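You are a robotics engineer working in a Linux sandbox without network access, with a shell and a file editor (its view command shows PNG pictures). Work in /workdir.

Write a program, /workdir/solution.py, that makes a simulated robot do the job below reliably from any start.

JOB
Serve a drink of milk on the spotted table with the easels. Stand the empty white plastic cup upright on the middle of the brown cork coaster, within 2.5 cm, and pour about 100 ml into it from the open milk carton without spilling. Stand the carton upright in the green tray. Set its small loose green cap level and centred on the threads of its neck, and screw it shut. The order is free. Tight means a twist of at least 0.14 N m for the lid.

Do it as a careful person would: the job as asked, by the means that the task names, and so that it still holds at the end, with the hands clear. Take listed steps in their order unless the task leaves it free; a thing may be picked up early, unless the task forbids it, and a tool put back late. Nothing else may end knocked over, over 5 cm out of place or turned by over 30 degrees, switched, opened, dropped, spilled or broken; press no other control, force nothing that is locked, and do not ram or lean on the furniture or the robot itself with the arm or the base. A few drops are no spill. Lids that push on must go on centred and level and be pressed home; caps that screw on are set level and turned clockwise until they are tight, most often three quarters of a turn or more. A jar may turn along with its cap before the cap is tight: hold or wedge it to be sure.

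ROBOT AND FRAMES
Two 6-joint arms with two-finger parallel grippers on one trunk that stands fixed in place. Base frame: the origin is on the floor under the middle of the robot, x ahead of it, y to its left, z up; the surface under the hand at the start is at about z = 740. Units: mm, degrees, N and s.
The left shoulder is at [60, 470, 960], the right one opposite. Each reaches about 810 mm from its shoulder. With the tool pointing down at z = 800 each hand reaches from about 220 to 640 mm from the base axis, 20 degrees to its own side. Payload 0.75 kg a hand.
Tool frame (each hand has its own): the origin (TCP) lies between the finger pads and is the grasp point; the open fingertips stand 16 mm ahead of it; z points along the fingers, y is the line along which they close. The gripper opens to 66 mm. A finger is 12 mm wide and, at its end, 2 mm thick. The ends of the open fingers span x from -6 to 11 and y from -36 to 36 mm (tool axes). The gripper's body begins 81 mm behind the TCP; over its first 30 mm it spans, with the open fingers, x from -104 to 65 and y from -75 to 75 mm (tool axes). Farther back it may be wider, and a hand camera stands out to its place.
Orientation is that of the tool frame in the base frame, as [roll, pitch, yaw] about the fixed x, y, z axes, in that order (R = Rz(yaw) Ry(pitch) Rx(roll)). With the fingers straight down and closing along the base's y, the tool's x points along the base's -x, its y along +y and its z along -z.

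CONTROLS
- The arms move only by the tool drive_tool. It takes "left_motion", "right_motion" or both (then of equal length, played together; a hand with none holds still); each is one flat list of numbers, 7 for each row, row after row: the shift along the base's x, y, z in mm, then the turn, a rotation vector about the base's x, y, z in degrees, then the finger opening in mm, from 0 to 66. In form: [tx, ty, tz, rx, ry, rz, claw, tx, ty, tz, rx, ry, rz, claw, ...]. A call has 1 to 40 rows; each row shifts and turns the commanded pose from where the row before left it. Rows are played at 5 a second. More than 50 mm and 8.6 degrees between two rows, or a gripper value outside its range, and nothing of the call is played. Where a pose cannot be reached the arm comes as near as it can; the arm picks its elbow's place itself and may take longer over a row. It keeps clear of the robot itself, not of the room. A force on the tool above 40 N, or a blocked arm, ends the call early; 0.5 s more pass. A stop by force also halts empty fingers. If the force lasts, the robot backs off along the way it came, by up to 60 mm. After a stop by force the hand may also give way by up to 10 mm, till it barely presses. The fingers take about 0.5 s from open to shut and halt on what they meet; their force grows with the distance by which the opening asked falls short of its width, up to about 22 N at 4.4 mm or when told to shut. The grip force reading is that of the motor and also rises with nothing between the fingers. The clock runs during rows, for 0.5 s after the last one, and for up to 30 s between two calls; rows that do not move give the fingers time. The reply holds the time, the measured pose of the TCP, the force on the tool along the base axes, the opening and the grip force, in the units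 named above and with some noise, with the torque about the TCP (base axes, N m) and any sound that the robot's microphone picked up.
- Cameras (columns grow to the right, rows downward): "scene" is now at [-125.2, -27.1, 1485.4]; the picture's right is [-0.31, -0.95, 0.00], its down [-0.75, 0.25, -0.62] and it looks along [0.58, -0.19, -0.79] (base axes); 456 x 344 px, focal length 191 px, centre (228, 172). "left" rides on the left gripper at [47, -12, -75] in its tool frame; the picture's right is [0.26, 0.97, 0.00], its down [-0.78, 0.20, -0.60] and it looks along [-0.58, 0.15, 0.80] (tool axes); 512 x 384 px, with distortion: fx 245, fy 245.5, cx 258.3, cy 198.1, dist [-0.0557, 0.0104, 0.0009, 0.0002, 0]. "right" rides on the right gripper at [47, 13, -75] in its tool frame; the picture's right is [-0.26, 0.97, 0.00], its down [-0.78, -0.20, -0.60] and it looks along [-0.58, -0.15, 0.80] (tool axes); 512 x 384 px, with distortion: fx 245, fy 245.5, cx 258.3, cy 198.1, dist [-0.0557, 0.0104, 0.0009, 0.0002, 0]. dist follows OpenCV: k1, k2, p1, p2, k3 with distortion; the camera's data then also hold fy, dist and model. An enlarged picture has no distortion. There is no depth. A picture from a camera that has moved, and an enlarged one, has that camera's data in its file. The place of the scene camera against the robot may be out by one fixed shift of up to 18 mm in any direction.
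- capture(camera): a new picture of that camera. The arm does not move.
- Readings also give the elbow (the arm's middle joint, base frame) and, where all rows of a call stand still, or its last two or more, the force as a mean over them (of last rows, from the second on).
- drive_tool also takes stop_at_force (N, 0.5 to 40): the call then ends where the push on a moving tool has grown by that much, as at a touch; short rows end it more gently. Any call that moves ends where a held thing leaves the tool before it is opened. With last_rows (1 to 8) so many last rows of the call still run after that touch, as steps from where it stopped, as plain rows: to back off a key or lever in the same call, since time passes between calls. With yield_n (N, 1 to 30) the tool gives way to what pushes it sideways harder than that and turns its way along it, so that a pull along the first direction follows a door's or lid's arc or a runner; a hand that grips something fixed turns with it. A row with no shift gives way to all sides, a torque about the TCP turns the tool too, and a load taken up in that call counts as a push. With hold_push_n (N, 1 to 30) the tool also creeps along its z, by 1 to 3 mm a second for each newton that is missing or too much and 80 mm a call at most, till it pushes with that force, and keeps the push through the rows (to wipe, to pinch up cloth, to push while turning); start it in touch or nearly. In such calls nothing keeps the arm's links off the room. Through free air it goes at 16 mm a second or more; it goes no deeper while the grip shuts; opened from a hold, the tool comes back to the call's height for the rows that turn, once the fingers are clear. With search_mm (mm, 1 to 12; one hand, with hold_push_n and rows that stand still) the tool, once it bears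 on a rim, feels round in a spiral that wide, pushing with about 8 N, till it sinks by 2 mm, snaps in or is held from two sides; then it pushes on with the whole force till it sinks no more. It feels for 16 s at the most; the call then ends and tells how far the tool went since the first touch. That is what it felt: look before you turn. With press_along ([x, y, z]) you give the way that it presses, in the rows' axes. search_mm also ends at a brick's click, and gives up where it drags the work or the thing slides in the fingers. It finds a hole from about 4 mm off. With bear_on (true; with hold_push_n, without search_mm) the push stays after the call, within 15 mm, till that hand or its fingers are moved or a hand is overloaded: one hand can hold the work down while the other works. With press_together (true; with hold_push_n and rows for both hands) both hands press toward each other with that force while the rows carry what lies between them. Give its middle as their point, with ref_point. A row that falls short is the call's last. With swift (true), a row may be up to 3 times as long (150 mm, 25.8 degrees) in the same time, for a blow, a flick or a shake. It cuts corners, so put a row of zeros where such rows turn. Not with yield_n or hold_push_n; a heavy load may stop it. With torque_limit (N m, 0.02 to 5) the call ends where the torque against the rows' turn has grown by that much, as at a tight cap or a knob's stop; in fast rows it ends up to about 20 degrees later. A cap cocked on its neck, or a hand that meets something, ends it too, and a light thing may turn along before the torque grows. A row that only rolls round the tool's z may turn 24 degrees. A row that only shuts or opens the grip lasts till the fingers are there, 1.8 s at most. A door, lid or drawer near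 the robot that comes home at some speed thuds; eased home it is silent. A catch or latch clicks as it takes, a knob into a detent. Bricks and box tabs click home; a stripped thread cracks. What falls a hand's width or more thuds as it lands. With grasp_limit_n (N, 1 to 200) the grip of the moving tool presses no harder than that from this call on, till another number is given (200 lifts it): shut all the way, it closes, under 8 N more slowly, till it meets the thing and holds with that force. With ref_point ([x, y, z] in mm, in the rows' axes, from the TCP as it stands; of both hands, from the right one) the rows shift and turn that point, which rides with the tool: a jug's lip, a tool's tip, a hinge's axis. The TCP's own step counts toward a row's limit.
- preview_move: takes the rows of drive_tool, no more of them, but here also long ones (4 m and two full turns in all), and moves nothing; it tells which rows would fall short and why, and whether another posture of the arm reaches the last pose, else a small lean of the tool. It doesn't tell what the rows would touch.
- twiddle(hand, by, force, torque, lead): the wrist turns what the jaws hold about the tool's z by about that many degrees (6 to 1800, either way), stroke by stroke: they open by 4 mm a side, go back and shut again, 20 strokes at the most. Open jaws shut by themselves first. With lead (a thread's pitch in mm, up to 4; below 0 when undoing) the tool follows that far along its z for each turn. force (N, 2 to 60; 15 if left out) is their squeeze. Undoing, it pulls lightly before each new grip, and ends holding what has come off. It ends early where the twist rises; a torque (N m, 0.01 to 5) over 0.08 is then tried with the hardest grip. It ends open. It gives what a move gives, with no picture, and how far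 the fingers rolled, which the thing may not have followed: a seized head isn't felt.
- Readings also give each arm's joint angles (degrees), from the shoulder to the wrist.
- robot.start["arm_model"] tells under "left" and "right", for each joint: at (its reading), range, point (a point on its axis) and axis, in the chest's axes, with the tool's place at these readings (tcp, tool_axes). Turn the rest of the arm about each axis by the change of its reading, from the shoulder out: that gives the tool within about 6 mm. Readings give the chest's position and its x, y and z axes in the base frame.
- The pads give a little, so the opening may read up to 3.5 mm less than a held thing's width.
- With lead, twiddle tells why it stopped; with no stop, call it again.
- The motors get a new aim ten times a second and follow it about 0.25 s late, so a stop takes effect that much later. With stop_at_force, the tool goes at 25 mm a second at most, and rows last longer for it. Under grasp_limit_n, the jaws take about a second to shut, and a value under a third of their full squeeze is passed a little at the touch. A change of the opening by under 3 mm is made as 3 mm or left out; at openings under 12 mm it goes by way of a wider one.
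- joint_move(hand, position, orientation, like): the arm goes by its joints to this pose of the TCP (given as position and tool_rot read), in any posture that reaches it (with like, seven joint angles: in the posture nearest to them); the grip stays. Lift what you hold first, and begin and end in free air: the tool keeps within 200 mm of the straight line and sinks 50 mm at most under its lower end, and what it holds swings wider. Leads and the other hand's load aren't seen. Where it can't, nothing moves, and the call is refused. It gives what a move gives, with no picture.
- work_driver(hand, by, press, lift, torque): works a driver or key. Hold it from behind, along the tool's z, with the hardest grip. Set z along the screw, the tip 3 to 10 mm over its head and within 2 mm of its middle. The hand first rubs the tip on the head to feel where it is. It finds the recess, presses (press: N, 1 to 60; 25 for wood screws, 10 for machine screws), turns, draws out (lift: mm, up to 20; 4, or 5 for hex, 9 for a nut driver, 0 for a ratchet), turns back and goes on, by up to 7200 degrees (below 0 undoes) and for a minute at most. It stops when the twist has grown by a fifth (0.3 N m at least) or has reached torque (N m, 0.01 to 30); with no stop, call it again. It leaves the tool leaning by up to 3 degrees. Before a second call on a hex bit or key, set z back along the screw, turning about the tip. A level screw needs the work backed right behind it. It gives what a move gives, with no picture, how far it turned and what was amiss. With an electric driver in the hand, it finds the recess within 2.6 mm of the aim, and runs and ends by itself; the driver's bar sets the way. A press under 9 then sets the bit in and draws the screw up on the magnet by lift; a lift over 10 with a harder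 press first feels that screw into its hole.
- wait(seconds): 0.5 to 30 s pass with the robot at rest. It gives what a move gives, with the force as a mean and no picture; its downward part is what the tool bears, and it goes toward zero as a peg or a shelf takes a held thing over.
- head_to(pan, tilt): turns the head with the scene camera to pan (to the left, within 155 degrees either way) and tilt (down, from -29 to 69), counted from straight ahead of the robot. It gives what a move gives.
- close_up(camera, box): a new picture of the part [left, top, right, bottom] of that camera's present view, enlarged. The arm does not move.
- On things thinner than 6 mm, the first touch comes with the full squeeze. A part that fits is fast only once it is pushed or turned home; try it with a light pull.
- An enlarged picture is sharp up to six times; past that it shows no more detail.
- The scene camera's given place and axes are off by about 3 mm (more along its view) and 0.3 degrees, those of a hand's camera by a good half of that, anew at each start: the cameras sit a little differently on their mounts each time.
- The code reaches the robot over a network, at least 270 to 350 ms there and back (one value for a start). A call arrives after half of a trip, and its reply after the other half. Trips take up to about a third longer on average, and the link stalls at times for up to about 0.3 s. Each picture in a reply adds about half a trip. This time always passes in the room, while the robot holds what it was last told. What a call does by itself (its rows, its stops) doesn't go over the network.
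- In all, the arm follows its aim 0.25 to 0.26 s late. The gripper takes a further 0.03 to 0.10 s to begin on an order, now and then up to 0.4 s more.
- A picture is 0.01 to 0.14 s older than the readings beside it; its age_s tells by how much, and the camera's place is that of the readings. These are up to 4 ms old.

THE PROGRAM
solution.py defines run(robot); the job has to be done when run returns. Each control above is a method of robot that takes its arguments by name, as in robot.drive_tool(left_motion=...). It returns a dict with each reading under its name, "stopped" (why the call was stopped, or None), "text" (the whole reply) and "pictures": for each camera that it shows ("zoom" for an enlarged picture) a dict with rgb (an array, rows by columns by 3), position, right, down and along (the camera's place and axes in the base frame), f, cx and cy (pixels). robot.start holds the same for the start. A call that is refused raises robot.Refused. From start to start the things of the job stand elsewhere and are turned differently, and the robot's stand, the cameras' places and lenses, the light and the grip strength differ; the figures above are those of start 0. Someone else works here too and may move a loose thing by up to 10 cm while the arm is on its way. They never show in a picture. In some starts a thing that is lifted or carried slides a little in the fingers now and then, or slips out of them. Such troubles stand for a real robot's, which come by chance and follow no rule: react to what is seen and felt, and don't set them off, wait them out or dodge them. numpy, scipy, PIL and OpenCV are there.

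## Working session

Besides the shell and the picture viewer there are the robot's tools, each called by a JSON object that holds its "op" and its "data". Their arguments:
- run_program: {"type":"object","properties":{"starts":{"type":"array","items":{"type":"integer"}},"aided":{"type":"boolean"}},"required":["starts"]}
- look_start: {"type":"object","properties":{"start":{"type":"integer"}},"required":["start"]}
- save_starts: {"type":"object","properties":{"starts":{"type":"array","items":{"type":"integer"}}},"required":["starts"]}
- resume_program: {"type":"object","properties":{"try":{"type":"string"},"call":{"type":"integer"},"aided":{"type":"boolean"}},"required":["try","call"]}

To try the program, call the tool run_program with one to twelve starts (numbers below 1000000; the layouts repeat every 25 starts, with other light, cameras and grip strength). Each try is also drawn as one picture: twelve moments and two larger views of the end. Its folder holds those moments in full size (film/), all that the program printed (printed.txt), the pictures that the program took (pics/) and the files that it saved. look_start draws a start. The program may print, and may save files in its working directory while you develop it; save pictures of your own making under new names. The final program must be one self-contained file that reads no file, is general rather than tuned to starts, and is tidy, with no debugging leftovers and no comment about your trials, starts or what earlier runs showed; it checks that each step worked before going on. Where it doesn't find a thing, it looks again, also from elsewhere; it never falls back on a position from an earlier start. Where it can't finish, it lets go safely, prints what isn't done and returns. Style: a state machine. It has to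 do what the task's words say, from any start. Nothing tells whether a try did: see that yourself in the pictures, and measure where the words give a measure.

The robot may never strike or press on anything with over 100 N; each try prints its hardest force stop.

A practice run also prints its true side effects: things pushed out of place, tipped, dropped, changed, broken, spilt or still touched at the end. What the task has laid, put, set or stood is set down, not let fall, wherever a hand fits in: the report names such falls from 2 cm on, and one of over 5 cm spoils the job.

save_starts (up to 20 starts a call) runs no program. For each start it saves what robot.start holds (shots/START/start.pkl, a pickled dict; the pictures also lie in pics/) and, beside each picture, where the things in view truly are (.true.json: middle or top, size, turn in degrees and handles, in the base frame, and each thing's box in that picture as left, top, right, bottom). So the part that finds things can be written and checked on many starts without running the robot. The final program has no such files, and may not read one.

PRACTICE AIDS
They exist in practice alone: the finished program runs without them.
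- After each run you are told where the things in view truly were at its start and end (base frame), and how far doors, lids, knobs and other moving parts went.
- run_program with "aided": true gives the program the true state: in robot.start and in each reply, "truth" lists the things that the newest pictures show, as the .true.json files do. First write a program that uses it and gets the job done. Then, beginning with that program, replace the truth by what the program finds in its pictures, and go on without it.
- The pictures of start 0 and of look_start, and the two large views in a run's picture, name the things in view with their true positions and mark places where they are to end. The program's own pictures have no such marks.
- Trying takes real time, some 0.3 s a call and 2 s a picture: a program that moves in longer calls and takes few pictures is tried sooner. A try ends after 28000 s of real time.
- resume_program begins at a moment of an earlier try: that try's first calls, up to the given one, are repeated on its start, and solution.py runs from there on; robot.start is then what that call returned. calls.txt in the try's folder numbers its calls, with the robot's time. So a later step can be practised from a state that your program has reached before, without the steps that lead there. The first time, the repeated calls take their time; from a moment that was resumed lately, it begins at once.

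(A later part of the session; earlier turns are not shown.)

```bash
cd /workdir; cat src/70_job.py
```

```text
# ---------------------------------------------------------------- the job

class Job(Hands):
    """The state machine. Each state is a method that returns the next one; `choose` goes by what is seen."""

    DRINK, ENOUGH, FLOW, TIGHT = 100.0, 92.0, 2.8, 0.22

    def __init__(self, robot):
        super().__init__(robot)
        self.gauge = self.goal = None
        self.milk = self.cup_share = self.turned = 0.0
        self.staged = self.served = self.seated = self.shut = False

    def work(self):
        state, visits = self.begin, Counter()
        while state and visits[state] < (60 if state in (self.choose, self.survey, self.recover) else 8):
            visits[state] += 1
            try:
                state = state()
            except Exception as trouble:
                print(f"{state.__name__}: {trouble}")
                visits[state] += 11 * (state in (self.survey, self.recover))
                state = self.recover
        self.wind_up()

    def off_centre(self):
        return length((self.at[CUP].p - self.at[COASTER].p)[:2])

    def holding(self, kind):
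        return next((arm for arm in self.arms if arm.load and arm.load.grasp.kind is kind), None)

    def supported(self, arm):
        """Whether a hand's load would stay where it is without the hand."""
        return arm.load.grasp.kind in self.at or arm.load.grasp.kind is CAP and self.seated

    # ---- finding out what is to do

    def begin(self):
        """Ties cameras and arms to the cloth, clears the view, and maps the furniture."""
        pictures = self.robot.start["pictures"]
        if self.scene is None and self.cloth.locate([View(pictures["scene"])], 1.0, 14):
            for arm in self.arms:
                arm.sight(pictures[arm.side], self.cloth)
        for arm in self.arms:
            arm.jump(arm.chain.solve(aimed(self.PARKING[arm.side], 0, 90), arm.q))
        self.robot.head_to(pan=0, tilt=50)
        self.scene = View(self.robot.capture(camera="scene")["pictures"]["scene"])
        views = self.overview()
        located = self.cloth.locate(views, 1.0, 17)
        if located is None:
            raise Trouble("the spotted table is not in view")
        self.scene = self.scene.placed(located[0])
        views = [view.placed(located[0]) for view in views]
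        for arm in self.arms:
            self.sight(arm)
        self.furniture = Room()
        self.furniture.put_robot(find_platform(views[0]))
        self.search(CARTON, views)
        for number, easel in enumerate(find_easels(views, self.hiders(CUP, arms=False))):
            self.furniture.put_easel(number, *easel)
        for kind in KINDS[1:]:
            self.search(kind, views)
        for kind in KINDS:
            if kind not in self.at:
                self.look_round(kind)
        return self.choose

    def survey(self):
        """Finds all things anew that no hand holds."""
        self.park()
        held = [arm.load.grasp.kind for arm in self.arms if arm.load]
        for kind in KINDS:
            if kind not in held and not (kind is CAP and self.find_cap_on_neck()) and not self.find(kind):
                self.at.pop(kind, None)
                self.look_round(kind)
        return self.choose

    def find_cap_on_neck(self):
        """Looks whether the cap, once it has left the table, sits on the neck."""
        if CARTON in self.at and (self.seated or CAP not in self.at):
            self.at.pop(CAP, None)
            self.seated = shows_cap(self.zoom_on(CARTON, self.at[CARTON]), self.at[CARTON])
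            self.shut &= self.seated
            if self.seated and not self.shut:
                self.at[CAP] = standing(*self.at[CARTON].apply((NECK_TOP - 6) * UP))
        return self.seated

    def choose(self):
        cup_placed = CUP in self.at and self.off_centre() < (22 if self.milk else 14)
        cup_ready = cup_placed or self.milk > 0
        carton_placed = CARTON in self.at and in_tray(self.at[TRAY], self.at[CARTON], 2)
        arm, has_cap = self.holding(CARTON), self.holding(CAP)
        if self.holding(CUP):
            return self.set_cup
        if arm and (self.goal or not self.served and (arm.slipping or not cup_ready)):
            return self.put_carton_down()
        if not self.served:
            if arm:
                return self.pour
            return self.stage_carton if not self.staged else self.take_carton if cup_ready else self.take_cup
        if not (self.seated or has_cap):
            return self.take_cap
        if arm:
            if not carton_placed:
                return self.stand_carton
            if self.shut:
                return self.let_go
            return self.take_cap if not has_cap else self.screw_cap if self.seated else self.seat_cap
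        if not self.shut:
            return self.take_carton
        if not cup_placed:
            return self.take_cup
        return None if carton_placed else self.store_carton

    def put_carton_down(self):
        return self.let_go if CARTON in self.at else self.set_carton

    def recover(self):
        """Frees the hands whose loads are gone or need no hand, and takes a loose cap out of the carton's way."""
        for arm in self.arms[::-1]:
            arm.read(self.robot.wait(seconds=0.5))
            if not arm.holds or self.supported(arm):
                arm.slack = arm.unloaded_slack = np.zeros(6)
                self.release(arm)
            elif arm.load.grasp.kind is CAP:
                self.carry_to(arm, waiting_places(self.at[TRAY]))
        return self.survey if self.furniture else self.begin

    # ---- moving the carton: that clears the cup's way, and turns the carton for the pouring hand

    def stage_carton(self):
        """Moves the carton if that makes it easier to move the cup and to pour."""
        room, cup = self.room, self.at[CUP] if self.milk else self.at[COASTER].at_height(TABLE + COASTER_HEIGHT)
        plans = [plan_serving(room, self.right, [self.at[CARTON]], cup, self.scene)]
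        if self.off_centre() > 14 and not self.milk:
            plans.append(self.plan_cup())
        merit = min(plan[0] if plan else 0 for plan in plans) - 5 * (min(map(self.in_sight, (CUP, COASTER))) < 0.8)
        move = merit < GOOD and plan_staging(room, self.free(), self.at, cup, self.scene)
        if move and move[0] > merit + 2:
            return self.move_carton(move)
        self.staged = True
        return self.choose if merit > LEAST else self.store_carton

    def store_carton(self):
        move = plan_storing(self.room, self.free(), self.at)
        if move is None:
            raise Trouble("no way to move the carton")
        return self.move_carton(move)

    def move_carton(self, move):
        _, pick, self.goal = move
        self.take(pick)
        return self.set_carton

    def free_places(self, load, goal=None):
        """Where a load can be put: at its goal or else where it came from; failing that, in the tray or near by."""
        kind, room = load.grasp.kind, self.room.changed(load.grasp.kind)
        places = [goal or load.origin, *islice(tray_spots(self.at[TRAY], 360), 0, None, 13),
                  *(load.origin.shifted(shift).at_height(TABLE) for shift in circle(90, 0, 8))]
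        return [place for place in places if room.floor_gap(place.apply(surface(kind))) > 4]

    def set_carton(self):
        arm = self.holding(CARTON)
        goal = self.carry_to(arm, self.free_places(arm.load, self.goal))
        self.still_there(TRAY)
        self.set_down(arm, goal)
        self.staged = True
        return self.let_go

    # ---- the cup

    def cup_goals(self, cup):
        return [standing(*self.at[COASTER].p[:2], TABLE + COASTER_HEIGHT, cup.yaw + swivel) for swivel in (0, -40, 40)]

    def plan_cup(self):
        grasps = FULL_CUP_GRASPS if self.milk else EMPTY_CUP_GRASPS
        return plan_move(self.room, plan_picks(self.room, self.free(), self.at[CUP], grasps), self.cup_goals)

    def take_cup(self):
        move = self.plan_cup()
        if (move is None or move[0] < FAIR) and not in_tray(self.at[TRAY], self.at[CARTON]):
            return self.store_carton
        if move is None:
            raise Trouble("no way to move the cup")
        self.take(move[1])
        return self.set_cup

    def set_cup(self):
        arm = self.holding(CUP)
        self.find(COASTER)
        goal = self.carry_to(arm, self.cup_goals(arm.carried))
        self.still_there(COASTER)
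        self.set_down(arm, goal)
        return self.let_go

    # ---- the milk

    def take_carton(self):
        """Takes the carton by its sides: to pour from it, or to hold it while it is capped."""
        room, carton = self.room, self.at[CARTON]
        if self.served:
            picks = plan_picks(room, [self.right], carton, SIDE_GRASPS)[:4]
            plan = best_of(((min(pick.merit, self.capping_prospect(pick)), pick) for pick in picks), FAIR)
        else:
            plan = plan_serving(room, self.right, [carton], self.at[CUP], self.scene)
        if plan is None:
            return self.stage_carton
        self.goal = None
        self.take(plan[1])
        return self.choose

    def capping_prospect(self, pick):
        if in_tray(self.at[TRAY], pick.pose, 2):
            return capping_merit(self.room, self.arms, pick.pose, pick.at)
        plan = plan_standing(self.room, self.arms, self.at[TRAY], pick.at, pick.grasp, pick.grasp.tool, self.other(self.right))
        return plan[0] if plan else 0

    def pour(self):
        arm, room = self.right, self.room.changed(CARTON)
        cup, hold = self.at[CUP], arm.load.hold
        way = plan_way_to_pour(room, arm, arm.q, hold, cup, plan_pours(room, arm, hold, cup, self.scene))
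        if way is None:
            self.staged = False
            return self.put_carton_down()
        _, pour, carry = way
        self.carry(arm, carry)
        if not arm.slipping:
            if not self.still_there(CUP):
                raise Trouble("the cup is not to be seen")
            try:
                self.fill(pour)
            finally:
                if arm.holds:
                    arm.go(*[spout(cup, pour, tilt) @ arm.load.hold for tilt in (FIRST_TILT, READY_TILT)], speed=0.6)
        return self.choose

    def watch_cup(self, view):
        """Follows the cup's small shifts under the stream; raises if it has left its place."""
        cup, share = CUP.fit(self.at[CUP], [view], hiders=[CARTON.corners(self.right.carried, 3)])
        if share < 0.68 * self.cup_share or share > 0.35 and length(cup.p - self.at[CUP].p) > 8:
            raise Trouble("the cup has left its place")
        self.at[CUP], self.cup_share = cup if share > 0.35 else self.at[CUP], share

    def tilt_to(self, pour, tilt, speed=0.4):
        """Tilts the carton over the cup and looks: where the cup is, how the carton lies in the hand, and how much milk there is."""
        arm = self.right
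        self.cup_share *= abs(tilt - arm.carried.tilt) < 4 and tilt > READY_TILT
        arm.go(spout(self.at[CUP], pour, tilt) @ arm.load.hold, speed=speed)
        view = self.zoom(self.at[CUP].p + 95 * UP, 66)
        self.watch_cup(view)
        self.check_load(arm)
        self.check_carton(arm, view)
        hiders = [CARTON.corners(arm.carried, 3), *arm.hulls()]
        if tilt <= READY_TILT and not self.milk:
            self.gauge = Gauge(self.at[CUP], view, hiders)
        return self.gauge.read(self.at[CUP], view, hiders)

    def fill(self, pour):
        """Tilts on by small steps, keeps the flow to a thin stream, stops ahead of the mark, and reads the level at rest."""
        tilt, flow = FIRST_TILT, 0.0
        self.milk = self.tilt_to(pour, READY_TILT) or self.milk
        for _ in range(120):
            since = self.right.time
            seen = self.tilt_to(pour, tilt)
            span = self.right.time - since
            if self.milk:
                surprise = np.clip(seen - self.milk - flow * span, -10, 20) if seen else 0.0
                self.milk, flow = self.milk + flow * span + 0.7 * surprise, max(flow + 0.4 * surprise / span, 0)
            elif seen:
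                self.milk, flow = seen, np.clip(seen / 8, 2.5, 4) * (1 + (tilt < LEVEL_TILT))
            dry = tilt >= LAST_TILT and flow < 0.5
            if self.milk + (0.5 + span / 2) * flow > self.DRINK or dry:
                levels = [self.tilt_to(pour, tilt - back, speed=1.0) for back in (14, 11, 8)]
                self.milk = np.median([level for level in levels if level] or seen)
                self.served = self.milk > self.ENOUGH or dry
                if self.served:
                    return
            else:
                step = np.clip(0.35 + 0.15 * (self.FLOW - flow), 0, 1) if self.milk else 0.9 if tilt < LEVEL_TILT else 0.45
                tilt = min(tilt + step, LAST_TILT)
        raise Trouble("the cup does not fill")

    def stand_carton(self):
        arm = self.right
        if self.left.load:
            self.carry_to(self.left, waiting_places(self.at[TRAY]))
        self.find(TRAY)
        plan = plan_standing(self.room, self.arms, self.at[TRAY], arm.q, arm.load.grasp, arm.load.hold, self.other(arm))
        if plan is None:
            return self.put_carton_down()
        self.carry(arm, plan[1])
        self.still_there(TRAY)
        self.set_down(arm, plan[2])
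        if not self.find(CARTON):
            self.release(arm)
            raise Trouble("the carton does not stand as it should")
        return self.choose

    # ---- the cap

    def take_cap(self):
        """Takes the cap where it sits on the neck, or from the table before the carton crowds it."""
        if not self.seated and not self.find(CAP):
            raise Trouble("the cap is not to be seen")
        picks = plan_picks(self.room, [self.left], self.at[CAP], CAP_GRASPS)
        if self.seated:
            plan = best_of((pick.merit, pick) for pick in picks)
        else:
            plan = plan_move(self.room, picks, lambda _: waiting_places(self.at[TRAY])[::2], self.other(self.left))
        if plan is None:
            raise Trouble("no way to take the cap")
        self.take(plan[1])
        return self.choose

    def measure_cap(self):
        """Sees cap and neck from two sides; returns the shift that would lay the cap's rim on the neck's."""
        arm = self.left
        views = [self.sight(arm), self.zoom_on(CARTON, self.at[CARTON].shifted(20 * UP))]
        cap, share = CAP.fit(arm.carried, views, (4, 4, 4, 0.5, 0.5, 0))
        carton, carton_share = CARTON.fit(self.at[CARTON], views, (4, 4, 4, 1, 1, 2), hiders=[CAP.corners(cap)])
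        if share < 0.3 or carton_share < 0.3:
            raise Trouble("cap and neck are not both to be seen")
        arm.load, self.at[CARTON] = arm.load._replace(hold=cap.inverse() @ arm.pose), carton
        return carton.apply(NECK_TOP * UP) - cap.p

    def seat_cap(self):
        """Lays the cap on the threads: it has to come to rest below the neck's rim."""
        arm = self.left
        self.find(CARTON)
        self.carry_to(arm, over_neck(self.at[CARTON]))
        level = aimed((0, 0, 0), arm.carried.yaw, 90).R
        for _ in range(4):
            for height in (12, 4):
                arm.go(Pose(self.measure_cap() + arm.pose.p + height * UP, level), speed=0.3, within=0.8)
            arm.lower(9, 3.0)
            miss = self.measure_cap()
            if miss[2] > 2.5 and length(miss[:2]) < 3:
                self.seated, self.turned = True, 0.0
                return self.screw_cap
            arm.go(arm.pose.shifted(14 * UP), speed=0.3)
        raise Trouble("the cap does not go onto the threads")

    def regrip_cap(self):
        """Takes the seated cap anew, at the full depth and with the wrist turned back."""
        arm = self.left
        arm.relax()
        arm.grip(arm.load.grasp.opening - 6)
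        arm.roll(min(arm.read_q[5] - 90, 0))
        if arm.slide > 1.5:
            arm.go(arm.pose.shifted(-arm.slide * UP), speed=0.2, within=0.8)
            arm.load = arm.load._replace(hold=arm.load.grasp.tool)
        arm.grip(0, arm.load.grasp.force)

    def screw_cap(self):
        """Turns the cap until its twist says tight twice running. One that binds at once is cocked, and is set anew."""
        arm, twists = self.left, [0.0, 0.0]
        self.at.pop(CAP, None)
        while min(twists[-2:]) < self.TIGHT and twists[-1] < 1.7 * self.TIGHT:
            if self.turned > 900 or not arm.holds:
                self.seated = False
                raise Trouble("the cap does not get tight")
            travel = arm.read_q[5] - arm.chain.low[5] - 12
            if travel < 10 or arm.slipping:
                self.regrip_cap()
            else:
                step = min(travel, 45 if self.turned < 180 and twists[-1] < 0.1 else 12 if twists[-1] < 0.18 else 7)
                arm.roll(step)
                self.turned += step
                twists.append(arm.twist)
        if self.turned < 130:
            arm.roll(-self.turned - 30)
            self.seated = False
            raise Trouble("the cap is cocked")
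        self.shut = True
        return self.let_go

    # ---- the end

    def let_go(self):
        for arm in self.arms[::-1]:
            if arm.load and self.supported(arm):
                arm.relax()
                self.release(arm)
        self.goal = None
        return self.survey

    def wind_up(self):
        """Puts down what is still held, and tells what is not done."""
        for arm in sorted(self.arms, key=lambda arm: arm.holds and not self.supported(arm)):
            try:
                if arm.holds and not self.supported(arm):
                    self.set_down(arm, self.carry_to(arm, self.free_places(arm.load)))
                self.release(arm)
                self.hover(arm, self.PARKING[arm.side])
            except Exception as trouble:
                print(f"the {arm.side} hand could not be freed: {trouble}")
        known = self.at.keys()
        done = {"the cup is not on the coaster": {CUP, COASTER} <= known and self.off_centre() < 25,
                f"the cup holds only {self.milk:.0f} ml": self.milk > self.ENOUGH,
                "the carton is not in the tray": {CARTON, TRAY} <= known and in_tray(self.at[TRAY], self.at[CARTON]),
                "the cap is not screwed on": self.shut}
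        missing = [words for words, true in done.items() if not true]
        print("Not done: " + "; ".join(missing) if missing else f"Done: {self.milk:.0f} ml served, carton shut and in the tray.")


def run(robot):
    Job(robot).work()
```

```bash
cd /workdir; cat src/30_arm.py src/40_room.py src/45_milk.py
```

```text
# ---------------------------------------------------------------- arms

class Chain:
    """Kinematics of one arm: waist, shoulder, elbow, forearm roll, wrist pitch, wrist roll."""

    def __init__(self, model, chest):
        points = np.array(model["point"], float)
        self.shoulder = points[1] + chest
        self.sense = np.sign(model["axis"][0][2])
        self.upper = length(points[3] - points[1])
        self.fore = length(points[5] - points[3])
        self.hand = length(model["tcp"] - points[5])
        upper = (points[3] - points[1]) @ about_z(self.sense * model["at"][0])
        self.crook = np.degrees(np.arctan2(upper[0], upper[2])) - model["at"][1]
        self.low, self.high = np.delete(np.array(model["range"], float), 2, 0).T

    def frames(self, q):
        """Elbow, wrist and tool pose."""
        waist = about_z(self.sense * q[0])
        elbow = self.shoulder + self.upper * waist @ about_y(q[1] + self.crook)[:, 2]
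        fore = waist @ about_y(q[1] + q[2])
        wrist = elbow + self.fore * fore[:, 2]
        R = fore @ about_z(self.sense * q[3]) @ about_y(q[4]) @ about_z(self.sense * q[5])
        return elbow, wrist, Pose(wrist + self.hand * R[:, 2], R)

    def tool(self, q):
        return self.frames(q)[2]

    def postures(self, pose):
        """The elbow-up joint angles for a tool pose, with the wrist either way round."""
        wrist = pose.p - self.hand * pose.R[:, 2] - self.shoulder
        span = length(wrist)
        if not abs(self.upper - self.fore) < span < self.upper + self.fore:
            return []
        lean = np.degrees(np.arctan2(length(wrist[:2]), wrist[2]))
        upper = lean - np.degrees(np.arccos((self.upper ** 2 + span ** 2 - self.fore ** 2) / (2 * self.upper * span)))
        fore = lean + np.degrees(np.arccos((self.fore ** 2 + span ** 2 - self.upper ** 2) / (2 * self.fore * span)))
        waist = heading_of(wrist)
        M = (about_z(waist) @ about_y(fore)).T @ pose.R
        pitch = np.degrees(np.arccos(np.clip(M[2, 2], -1, 1)))
        roll, spin = heading_of(M[:, 2]), heading_of((-M[2, 0], M[2, 1]))
        arm = [self.sense * waist, upper - self.crook, fore - upper + self.crook]
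        return [np.array(arm + [wrap(self.sense * (roll + flip)), sign * pitch, wrap(self.sense * (spin + flip))])
                for flip, sign in ((0, 1), (180, -1))]

    def solve(self, pose, near):
        options = [near + wrap(q - near) for q in self.postures(pose)]
        return min(options, key=lambda q: np.abs(q - near).sum()) if options else None


class Arm:
    """One arm, moved in true table coordinates.

    `error` holds what the readings lack (six joint offsets and a shift of the base), and is
    filtered from the cloth as the hand's camera sees it. `slack` and `PLAY` describe how far
    each soft joint trails its command, so that commands can lead by as much.
    """

    PLAY = np.array([0.2, 1.05, 0.5, 0.2, 0.25, 0.2])
    MARGIN = np.array([5.0, 5.0, 40.0, 5.0, 5.0, 5.0])
    FINGER = np.array([[3, 2, 11, 5], [2, 5, 0, 9], [0, 9, -18, 15], [-12, 14, -42, 17], [12, 14, -42, 17]], float)
    BODY = np.array([[x, y, -88, 22] for x in (-10, 10) for y in (-57, -28, 0, 28, 57)]
                    + [[52, -10, -84, 15], [52, 10, -84, 15], [35, 0, -98, 16], [-48, 0, -122, 18], [-72, 0, -116, 26],
                       [-91, 0, -112, 26], [0, 0, -128, 40], [0, 0, -165, 42], [0, 0, -200, 45]], float)

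    def __init__(self, robot, side):
        self.robot, self.side = robot, side
        self.chain = Chain(robot.start["arm_model"][side], np.array(robot.start["chest position"], float))
        self.error = np.zeros(9)
        self.spread = np.diag(np.array([1.1, 0.5, 0.6, 2.2, 1.6, 2.5, 15.0, 15.0, 3.0]) ** 2)
        self.slack = self.unloaded_slack = self.lead = np.zeros(6)
        self.read(robot.start)
        self.command = self.read_pose
        view = View(robot.start["pictures"][side])
        self.mount = self.given_mount = self.read_pose.inverse() @ view.pose
        fingers, share = FINGERS.fit(Pose(), [view.placed(self.mount)], (3, 3, 3, 0, 0, 0), (5, 3, 2, 1, 1))
        if share > 0.4:
            self.mount = self.mount.shifted(-fingers.p)
        self.sighted_at = None
        self.claw, self.strength, self.leniency = 66.0, 12.4, 1.0
        self.load = self.exit = None
        self.held_back = False

    def read(self, reply):
        side = self.side
        self.read_pose = Pose(reply[side + "_position"],
                              Rotation.from_euler("xyz", reply[side + "_tool_rot"], degrees=True).as_matrix())
        coarse = np.delete(np.array(reply[side + "_joint angles"], float), 2)
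        fine = self.chain.solve(self.read_pose, coarse)
        self.read_q = coarse if fine is None else np.clip(fine, coarse - 0.06, coarse + 0.06)
        self.opening = reply[side + "_opening"]
        self.twist = -np.dot(reply[side + "_ft_torque"], self.read_pose.R[:, 2])
        self.time = reply["t"]

    @property
    def q(self):
        return self.read_q + self.error[:6]

    @property
    def pose(self):
        return self.tool(self.q)

    @property
    def carried(self):
        return self.pose @ self.load.hold.inverse()

    @property
    def slide(self):
        """How far the load has slid down in the fingers."""
        return self.load.hold.p[2] - self.load.grasp.tool.p[2]

    @property
    def slipping(self):
        return self.slide > self.leniency * self.load.grasp.give

    @property
    def holds(self):
        return self.load is not None and self.load.grasp.holds(self.opening)

    def learn(self, pose):
        """Takes the load to lie at this pose, unless that differs by no more than a fit's noise."""
        if length(self.carried.gap(pose)) > 1.8:
            self.load = self.load._replace(hold=pose.inverse() @ self.pose)

    def tool(self, q):
        return self.chain.tool(q).shifted(self.error[6:])

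    def sag(self, q):
        """By how much the command has to lead each joint against the arm's weight."""
        elbow, _, tool = self.chain.frames(q)
        outward = about_z(self.chain.sense * q[0])[:, 0]
        return self.slack + [0, -0.0028 * (tool.p - self.chain.shoulder) @ outward, -0.0012 * (tool.p - elbow) @ outward, 0, 0, 0]

    def balls(self, q, opening):
        """The arm as balls (x, y, z, radius): the fingers' come first."""
        elbow, wrist, tool = self.chain.frames(q)
        hand = np.r_[self.FINGER + (0, opening / 2, 0, 0), (self.FINGER + (0, opening / 2, 0, 0)) * (1, -1, 1, 1), self.BODY]
        parts = np.linspace(0, 0.85, 6)[:, None]
        links = np.r_[elbow + parts * (wrist - elbow), elbow + parts[1:4] * (self.chain.shoulder - elbow)]
        return np.c_[np.r_[tool.apply(hand[:, :3]), links] + self.error[6:], np.r_[hand[:, 3], [40.0] * len(links)]]

    def hulls(self):
        """The fingers, the hand's parts and the links as they stand, each as the corners of a convex body."""
        balls = self.balls(self.q, self.opening)
        corners = balls[:, None, :3] + balls[:, None, 3:] * np.r_[np.eye(3), -np.eye(3)]
        return [part.reshape(-1, 3) for part in np.split(corners, (5, 10, 23, 26, 29, 35))]

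    def ease(self, path):
        """How many degrees the postures stay from the joints' limits and from a straight wrist."""
        path = np.atleast_2d(path)
        return min((path - self.chain.low - self.MARGIN).min(), (self.chain.high - 5 - path).min(), abs(path[:, 4]).min() - 8)

    def burden(self, q):
        """The shoulder's torque in N m with the carton in the hand."""
        elbow, wrist, tool = self.chain.frames(q)
        reaches = (np.array([elbow, wrist, tool.p]) - self.chain.shoulder) @ about_z(self.chain.sense * q[0])[:, 0]
        return reaches @ (8.5, 8.5, 10.0) / 1000

    def reserve(self, path, lifted=True):
        """How easily the arm takes the carton along a path, on the scale of `Room.merit`.

        The shoulder raises only so much, and a stretched arm that draws in takes its own friction for a blow.
        """
        merits = [np.inf]
        for a, b in zip(path, path[1:]):
            rising, folding = b[1] < a[1] - 0.1, b[2] > a[2] + 0.1
            merits.append(2 * (a[2] - (56 if rising and folding else 46)))
            if rising and lifted:
                merits.append(4 + 20 * (self.strength - self.burden(a)))
        return min(merits)

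    def postures(self, pose):
        return [q for q in self.chain.postures(pose.shifted(-self.error[6:])) if self.ease(q) > 0]

    def line(self, q, *poses, step=12.0):
        """Joint path from q along straight lines through the poses; None if the arm can't follow."""
        path = [q]
        for goal in poses:
            start = self.tool(path[-1])
            gap = start.gap(goal)
            count = int(max(length(gap[:3]) / step, length(gap[3:]) / (step / 3))) + 1
            for part in np.arange(1, count + 1) / count:
                q = self.chain.solve(start.towards(goal, part).shifted(-self.error[6:]), path[-1])
                if q is None or self.ease(q) < -3 or np.abs(q - path[-1]).max() > 1.6 * step:
                    return None
                path.append(q)
        return path

    # ---- sight

    def view(self, picture):
        """A hand picture, placed by the corrected readings."""
        view = View(picture)
        fresh = self.chain.solve(view.pose @ self.given_mount.inverse(), self.read_q)
        if fresh is not None and np.abs(fresh - self.read_q).max() < 1.0:
            self.read_q = fresh
        return view.placed(self.pose @ self.mount)

    def sight(self, picture, cloth):
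        """Corrects the readings by the cloth in a picture of the hand's camera; tells whether it could."""
        located = cloth.locate([self.view(picture)], *((6.0, 50.0) if self.sighted_at is None else (2.5, 30.0)))
        return located is not None and self.correct(*located)

    def correct(self, camera, spread):
        """Takes in the camera's true pose, unless it is far from what the readings allow."""
        known = self.spread
        if self.sighted_at is not None:
            moved = min(1.0, 0.15 + np.abs(self.read_q - self.sighted_at).max() / 25)
            known = known + np.diag((moved * np.array([0.2, 0.15, 0.15, 0.1, 0.15, 0.1, 0.8, 0.8, 0.8])) ** 2)
        before, H = self.error, np.zeros((6, 9))
        for _ in range(3):
            seen = self.pose @ self.mount
            H[:3, 6:] = np.eye(3)
            for i in range(6):
                H[:, i] = seen.gap(self.tool(self.q + 0.1 * np.eye(6)[i]) @ self.mount) / 0.1
            weight = np.linalg.inv(H @ known @ H.T + spread + np.diag([0.03] * 3 + [0.003] * 3))
            miss = seen.gap(camera) + H @ (self.error - before)
            self.error = before + known @ H.T @ weight @ miss
        if miss @ weight @ miss > 60:
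            self.error = before
            return False
        self.spread = known - known @ H.T @ weight @ H @ known
        self.sighted_at = self.read_q
        return True

    def align(self, shift):
        """Corrects the readings by a shift that a known thing shows."""
        self.error = self.error + np.r_[np.zeros(6), shift]
        self.spread[6:, 6:] += np.outer(shift, shift)

    # ---- motion

    def play_rows(self, rows, **options):
        reply = self.robot.drive_tool(**{self.side + "_motion": [float(x) for row in rows for x in row]}, **options)
        return self.take_reply(reply)

    def take_reply(self, reply):
        """After a stop, the robot's own aim is where the tool stands."""
        self.read(reply)
        self.held_back = "out of reach" in reply["text"]
        if reply["stopped"]:
            self.command, self.lead = self.read_pose, np.zeros(6)
            raise Stopped(reply["stopped"])

    def drive(self, joints, sharp=6.0, free=True):
        """Plays one row for each set of true joint angles, leading each joint through its friction.

        In free air the lead is dropped at the end, lest the joints creep on, and what they fall short by is learned.
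        """
        aims, last, lead = [], self.q, self.lead
        for q in joints:
            lead = np.clip(lead + sharp * (q - last), -self.PLAY, self.PLAY)
            aims.append(q - self.error[:6] + self.sag(q) + lead)
            last = q
        aims += [aims[-1]] * 2 + [aims[-1] - lead] * free
        poses = [self.command] + [self.chain.tool(aim) for aim in aims]
        rows = []
        for a, b in zip(poses, poses[1:]):
            step = a.gap(b)
            count = int(max(length(step[:3]) / 48, length(step[3:]) / 8.4)) + 1
            rows += [[*step / count, self.claw]] * count
        for first in range(0, len(rows), 40):
            self.play_rows(rows[first:first + 40])
        self.command, self.lead = poses[-1], lead * (not free)
        if self.held_back:
            self.command, self.lead = self.chain.tool(self.read_q + self.sag(self.q)), np.zeros(6)
        if free and np.abs(last - self.q).max() > 6:
            raise Trouble("the arm has not got to where it was sent")
        if free and not self.held_back:
            short = (last - self.q) * (np.abs(lead) > 0.9 * self.PLAY)
            self.slack = np.clip(self.slack + short - 0.5 * np.clip(short, -0.5, 0.5), -3, 3)
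            self.unloaded_slack = self.unloaded_slack if self.load else self.slack

    def jump(self, q):
        """Goes by the joints to a posture in free air."""
        aim = q - self.error[:6] + self.sag(q)
        pose = self.chain.tool(aim)
        self.take_reply(self.robot.joint_move(
            hand=self.side, position=pose.p.tolist(), like=np.insert(aim, 2, 0.0).tolist(),
            orientation=Rotation.from_matrix(pose.R).as_euler("xyz", degrees=True).tolist()))
        self.command, self.lead = pose, np.zeros(6)

    def follow(self, path, speed=1.0, free=True):
        """Follows a joint path, starting and ending gently. Speed 1 is about 150 mm/s."""
        path = np.array([self.q, *path[1:]])
        poses = [self.tool(q) for q in path]
        gaps = np.array([a.gap(b) for a, b in zip(poses, poses[1:])])
        cost = np.max([length(gaps[:, :3]) / 30, length(gaps[:, 3:]) / 6, np.abs(np.diff(path, axis=0)).max(1) / 9], 0)
        along = np.r_[0, np.cumsum(cost / speed + 1e-6)]
        legs = np.linspace(0, along[-1], int(along[-1] / 30) + 2)
        for start, end in zip(legs, legs[1:]):
            count = int(end - start + min(5, 3 * np.sqrt(end - start))) + 1
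            pace = np.minimum(np.minimum(np.arange(count), np.arange(count)[::-1]) + 1, 5)
            times = start + (end - start) * np.cumsum(pace) / pace.sum()
            self.drive(np.transpose([np.interp(times, along, joint) for joint in path.T]), free=free)

    def go(self, *poses, speed=1.0, within=None, free=True):
        """Takes the tool along straight lines through the poses."""
        path = self.line(self.q, *poses)
        if path is None:
            raise Trouble("the arm can't follow that way")
        self.follow(path, speed, free)
        if within:
            self.settle(poses[-1], within)

    def settle(self, goal, within, tries=6):
        """Nudges the joints through their friction until the tool stands at the goal."""
        for attempt in range(tries):
            gap = self.pose.gap(goal)
            q = self.chain.solve(goal.shifted(-self.error[6:]), self.q)
            if q is None or self.held_back or max(length(gap[:3]), length(gap[3:])) < within * (1 + 0.1 * attempt):
                return
            self.drive([np.where(np.abs(q - self.q) > (0.06, 0.06, 0.08, 0.15, 0.15, 0.4), q, self.q)], sharp=1e3)

    def relax(self):
        """Takes the command back to where the tool stands, so that it neither bears nor presses."""
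        self.lead, self.slack = np.zeros(6), self.unloaded_slack
        self.drive([self.q], free=False)

    def lower(self, distance, beyond):
        """Goes down until the hand or its load bears on something; tells whether it does."""
        start = self.pose
        for depth in distance + beyond * np.arange(1, 4):
            self.go(start.shifted(-depth * UP), speed=0.25, free=False)
            if depth - (start.p[2] - self.pose.p[2]) > 0.6 * beyond:
                return True
        return False

    def roll(self, angle):
        """Turns the tool about its own axis, and nothing else."""
        count = int(abs(angle) / 8) + 1
        step = self.command.R[:, 2] * angle / count
        self.play_rows([[0, 0, 0, *step, self.claw]] * count + [[0] * 6 + [self.claw]] * 2)
        self.command = self.command.turned(count * step)

    def grip(self, opening, force=200):
        self.claw = opening
        self.play_rows([[0] * 6 + [opening]] * 3, grasp_limit_n=force)


# ---------------------------------------------------------------- the room

AMPLE, GOOD, FAIR, LEAST = 25.0, 14.0, 9.0, 2.0


class Room:
    """What the arms must keep clear of, as boxes with rounded upright edges; from `edge` on there is surely table."""

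    def __init__(self):
        self.edge, self.brink = np.inf, None
        self.boxes = {"table": (Pose((600, 0, TABLE - 200)), (900, 2000, 200), 0)}

    def put_robot(self, front):
        """The robot's own body. Its platform hides the table's near edge from the scene camera, as far as the `brink`."""
        self.boxes["platform"] = (Pose((front - 300, 0, PLATFORM - 200)), (301, 700, 201), 0)
        self.boxes["head"] = (Pose((front - 335, 0, 1480)), (130, 130, 130), 130)
        self.brink = rectangle(40, 700, PLATFORM) + (front - 38, 0, 0)

    def put(self, kind, pose):
        self.edge = min(self.edge, kind.corners(pose)[:, 0].min())
        if kind is TRAY:
            for x, y in ((1, 0), (-1, 0), (0, 1), (0, -1)):
                self.boxes[f"tray {x} {y}"] = (pose @ Pose((98 * x, 78 * y, 12.5)), (2 if x else 100, 2 if y else 80, 12.5), 0)
        else:
            self.boxes[kind.name] = (pose @ Pose((0, 0, kind.half[2])), kind.half, kind.half[0] * kind.round)
        if kind is CARTON:
            self.boxes["neck"] = (pose @ Pose((0, 0, CARTON_TOP)), (12, 12, NECK_TOP - CARTON_TOP), 12)

    def changed(self, kind, pose=None):
        """A copy of the room with one thing elsewhere, or gone."""
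        room = copy.copy(self)
        room.boxes = {name: box for name, box in self.boxes.items() if name not in (kind.name, "neck" * (kind is CARTON))}
        if pose is not None:
            room.put(kind, pose)
        return room

    def put_easel(self, number, front, low, high):
        """A ledge with the frame behind it, a board that leans back from it, and a picture on the board."""
        middle, half = (low + high) / 2, (high - low) / 2
        board = Pose((front + 13, middle, TABLE + 25), about_y(34))
        self.boxes[f"frame {number}"] = (Pose((front + 170, middle, TABLE + 25)), (168, half, 28), 0)
        self.boxes[f"board {number}"] = (board @ Pose((25, 0, 190)), (25, half, 190), 0)
        self.boxes[f"picture {number}"] = (board @ Pose((0, np.sign(middle) * 85, 225)), (19, half, 225), 0)

    def distances(self, balls, names):
        """How far each ball is from each of the named boxes."""
        poses, halves, rounds = zip(*(self.boxes[name] for name in names))
        rounds = np.array(rounds, float)[:, None]
        local = np.einsum("bnj,bji->bni", balls[:, :3] - np.array([pose.p for pose in poses])[:, None],
                          np.array([pose.R for pose in poses]))
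        out = np.abs(local) - np.array(halves, float)[:, None]
        flat = out[..., :2] + rounds[..., None]
        out = np.stack([length(np.maximum(flat, 0)) + np.minimum(flat.max(-1), 0) - rounds, out[..., 2]], -1)
        return length(np.maximum(out, 0)) + np.minimum(out.max(-1), 0) - balls[:, 3]

    def vacant(self, points):
        """Which points on the table have no furniture on them."""
        balls = np.c_[points.reshape(-1, 3)[:, :2], np.tile((TABLE + 5, 0), (points.size // 3, 1))]
        return (self.distances(balls, list(self.boxes)).min(0) > 0).reshape(points.shape[:-1])

    def floor_gap(self, points):
        """How far points just above the table are from all that stands on it, and from its edge."""
        names = [name for name in self.boxes if name != "table"]
        return min(self.distances(np.c_[points, np.zeros(len(points))], names).min(), points[:, 0].min() - self.edge + GOOD + 20)

    def gaps(self, arm, path, opening=66.0, load=None, near=(), other=None):
        """Least distance, at each posture of a path, to the boxes and to the `other` arm's balls.

        The fingers and the load may come `near` the named boxes.
        """
        names = list(self.boxes)
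        balls = np.array([arm.balls(q, opening) for q in path])
        exempt = np.arange(balls.shape[1]) < 2 * len(arm.FINGER)
        if load is not None:
            carried = np.array([np.c_[arm.tool(q).apply(load), np.zeros(len(load))] for q in path])
            balls, exempt = np.concatenate([balls, carried], 1), np.r_[exempt, [True] * len(load)]
        gaps = self.distances(balls.reshape(-1, 4), names).reshape(len(names), len(path), -1)
        least = np.where((np.isin(names, near)[:, None] & exempt)[:, None], np.inf, gaps).min((0, 2))
        if other is not None:
            ours = balls[:, :, None]
            least = np.minimum(least, (length(ours[..., :3] - other[:, :3]) - ours[..., 3] - other[:, 3]).min((1, 2)) - 10)
        return least

    def merit(self, arm, path, *args, had=np.inf, **options):
        """How much room a path leaves, to things and to the arm's limits, in mm. Its start needs no more than it `had`."""
        if path is None:
            return -np.inf
        gaps = self.gaps(arm, path, *args, **options)
        return min(gaps[int(gaps[0] > had - 6):].min(), 2 * arm.ease(path), AMPLE)

    def route(self, arm, goal, other, margin=30.0):
        """Postures, joined by straight joint moves, that take an empty hand to the goal posture; or None.

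        Two trees grow from the ends towards random postures and each other. Near the ends, less room is asked.
        """
        ends = np.array([arm.q, goal])
        room_at_ends = self.gaps(arm, ends, arm.claw, other=other) - 2
        tools = np.array([arm.tool(q).p for q in ends])

        def reach(start, end):
            """The part of a straight move that is free."""
            path = np.linspace(start, end, int(np.abs(end - start).max() / 2.5) + 2)
            away = length(np.array([arm.tool(q).p for q in path])[:, None] - tools)
            need = np.minimum(margin, (room_at_ends + 0.12 * away).min(1))
            blocked = np.r_[False, self.gaps(arm, path[1:], arm.claw, other=other) < need[1:], True]
            return path[np.argmax(blocked) - 1], not blocked[:-1].any()

        def grow(tree, target):
            branch = min(tree, key=lambda branch: length((branch[-1] - target) * (3, 3, 2, 1, 1, 0.5)))
            end, arrived = reach(branch[-1], target)
            tree.append(branch + [end])
            return arrived

        random = np.random.default_rng(0)
        low = np.maximum(ends.min(0) - (20, 40, 40, 20, 20, 20), arm.chain.low + arm.MARGIN)
        high = np.minimum(ends.max(0) + (20, 5, 10, 20, 20, 20), arm.chain.high - 5)
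        trees = [[[q]] for q in ends]
        for attempt in range(500):
            ours, theirs = trees[attempt % 2], trees[1 - attempt % 2]
            if attempt:
                grow(ours, ours[0][0] + random.uniform(0.2, 1) * (random.uniform(low, high) - ours[0][0]))
            if grow(theirs, ours[-1][-1]):
                break
        else:
            return None
        stops, route = trees[0][-1] + trees[1][-1][-2::-1], [ends[0]]
        while len(stops) > 1:
            stops = stops[next((i for i in range(len(stops) - 1, 1, -1) if reach(stops[0], stops[i])[1]), 1):]
            route.append(stops[0])
        for part, joints, i in product((1, 0.5, 0.5, 0.3), ([2], [1], [0], [3, 4, 5]), range(1, len(route) - 1)):
            tighter = route[i].copy()
            tighter[joints] += part * ((route[i - 1] + route[i + 1]) / 2 - route[i])[joints]
            if reach(route[i - 1], tighter)[1] and reach(tighter, route[i + 1])[1]:
                route[i] = tighter
        return route[1:]


def surface(kind):
    """Points that stand for a carried thing."""
    half_x, half_y, half_z = kind.half
    if kind.round:
        return np.r_[circle(half_x, 2 * half_z, 12), circle(0.7 * half_x, 0, 8)]
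    ring = np.r_[rectangle(half_x, half_y), rectangle(half_x / 3, half_y), [[half_x, 0, 0], [-half_x, 0, 0]]]
    return np.concatenate([ring + z * UP for z in np.linspace(0, 2 * half_z, 8)])


# ---------------------------------------------------------------- the milk in the cup

def wall_radius(height):
    return 22.0 + 12.0 * height / CUP_HEIGHT


def volume_at(level):
    """Millilitres that fill the cup to a height above its foot."""
    floor = 2.0
    low, high = wall_radius(floor), wall_radius(level)
    return np.pi / 3000 * max(level - floor, 0) * (low ** 2 + low * high + high ** 2)


def far_wall(cup, eye, heights):
    """Points on the part of the inner wall that faces the eye, in rows of equal height."""
    angles = np.radians(heading_of(cup.p - eye) + np.linspace(-40, 40, 41))
    radii = wall_radius(heights)[:, None]
    return cup.p + np.stack([radii * np.cos(angles), radii * np.sin(angles), heights[:, None] + 0 * angles], -1)


class Gauge:
    """Reads the milk's level on the cup's far wall: an edge, bright below, that the empty cup did not have."""

    HEIGHTS = np.arange(76, 2, -0.5)

    def __init__(self, cup, view, hiders):
        self.empty, self.seen = self.unroll(cup, view, hiders)

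    def unroll(self, cup, view, hiders):
        """The wall's brightness by height and angle, and where it is in sight."""
        eye = view.pose.p
        wall = far_wall(cup, eye, self.HEIGHTS)
        pixels = view.project(wall)
        at_rim = view.on_level(pixels, cup.p[2] + CUP_HEIGHT)
        light = logs(view.sample(pixels)).mean(-1)
        lit = ndimage.binary_erosion(light > logs(np.percentile(view.rgb, 90) / 3), np.ones((5, 3)), border_value=1)
        seen = (length((at_rim - cup.p)[..., :2]) < CUP_RADIUS - 2.5) & ~hidden(view, wall, hiders) & lit
        return cv2.GaussianBlur(light, (0, 0), 1.5), seen

    def read(self, cup, view, hiders):
        """Millilitres in the cup; 0 while no level shows."""
        light, seen = self.unroll(cup, view, hiders)
        rise = light[6:] - light[:-6] - np.maximum(self.empty[6:] - self.empty[:-6], 0) * (self.seen[6:] & self.seen[:-6])
        rise = np.ma.masked_array(rise, ~(seen[6:] & seen[:-6]))
        edge = np.where(rise.count(1) >= 10, np.ma.median(rise, 1).filled(0), 0)
        row = np.argmax(edge)
        return volume_at(self.HEIGHTS[row + 3]) if edge[row] > 0.07 else 0.0
```

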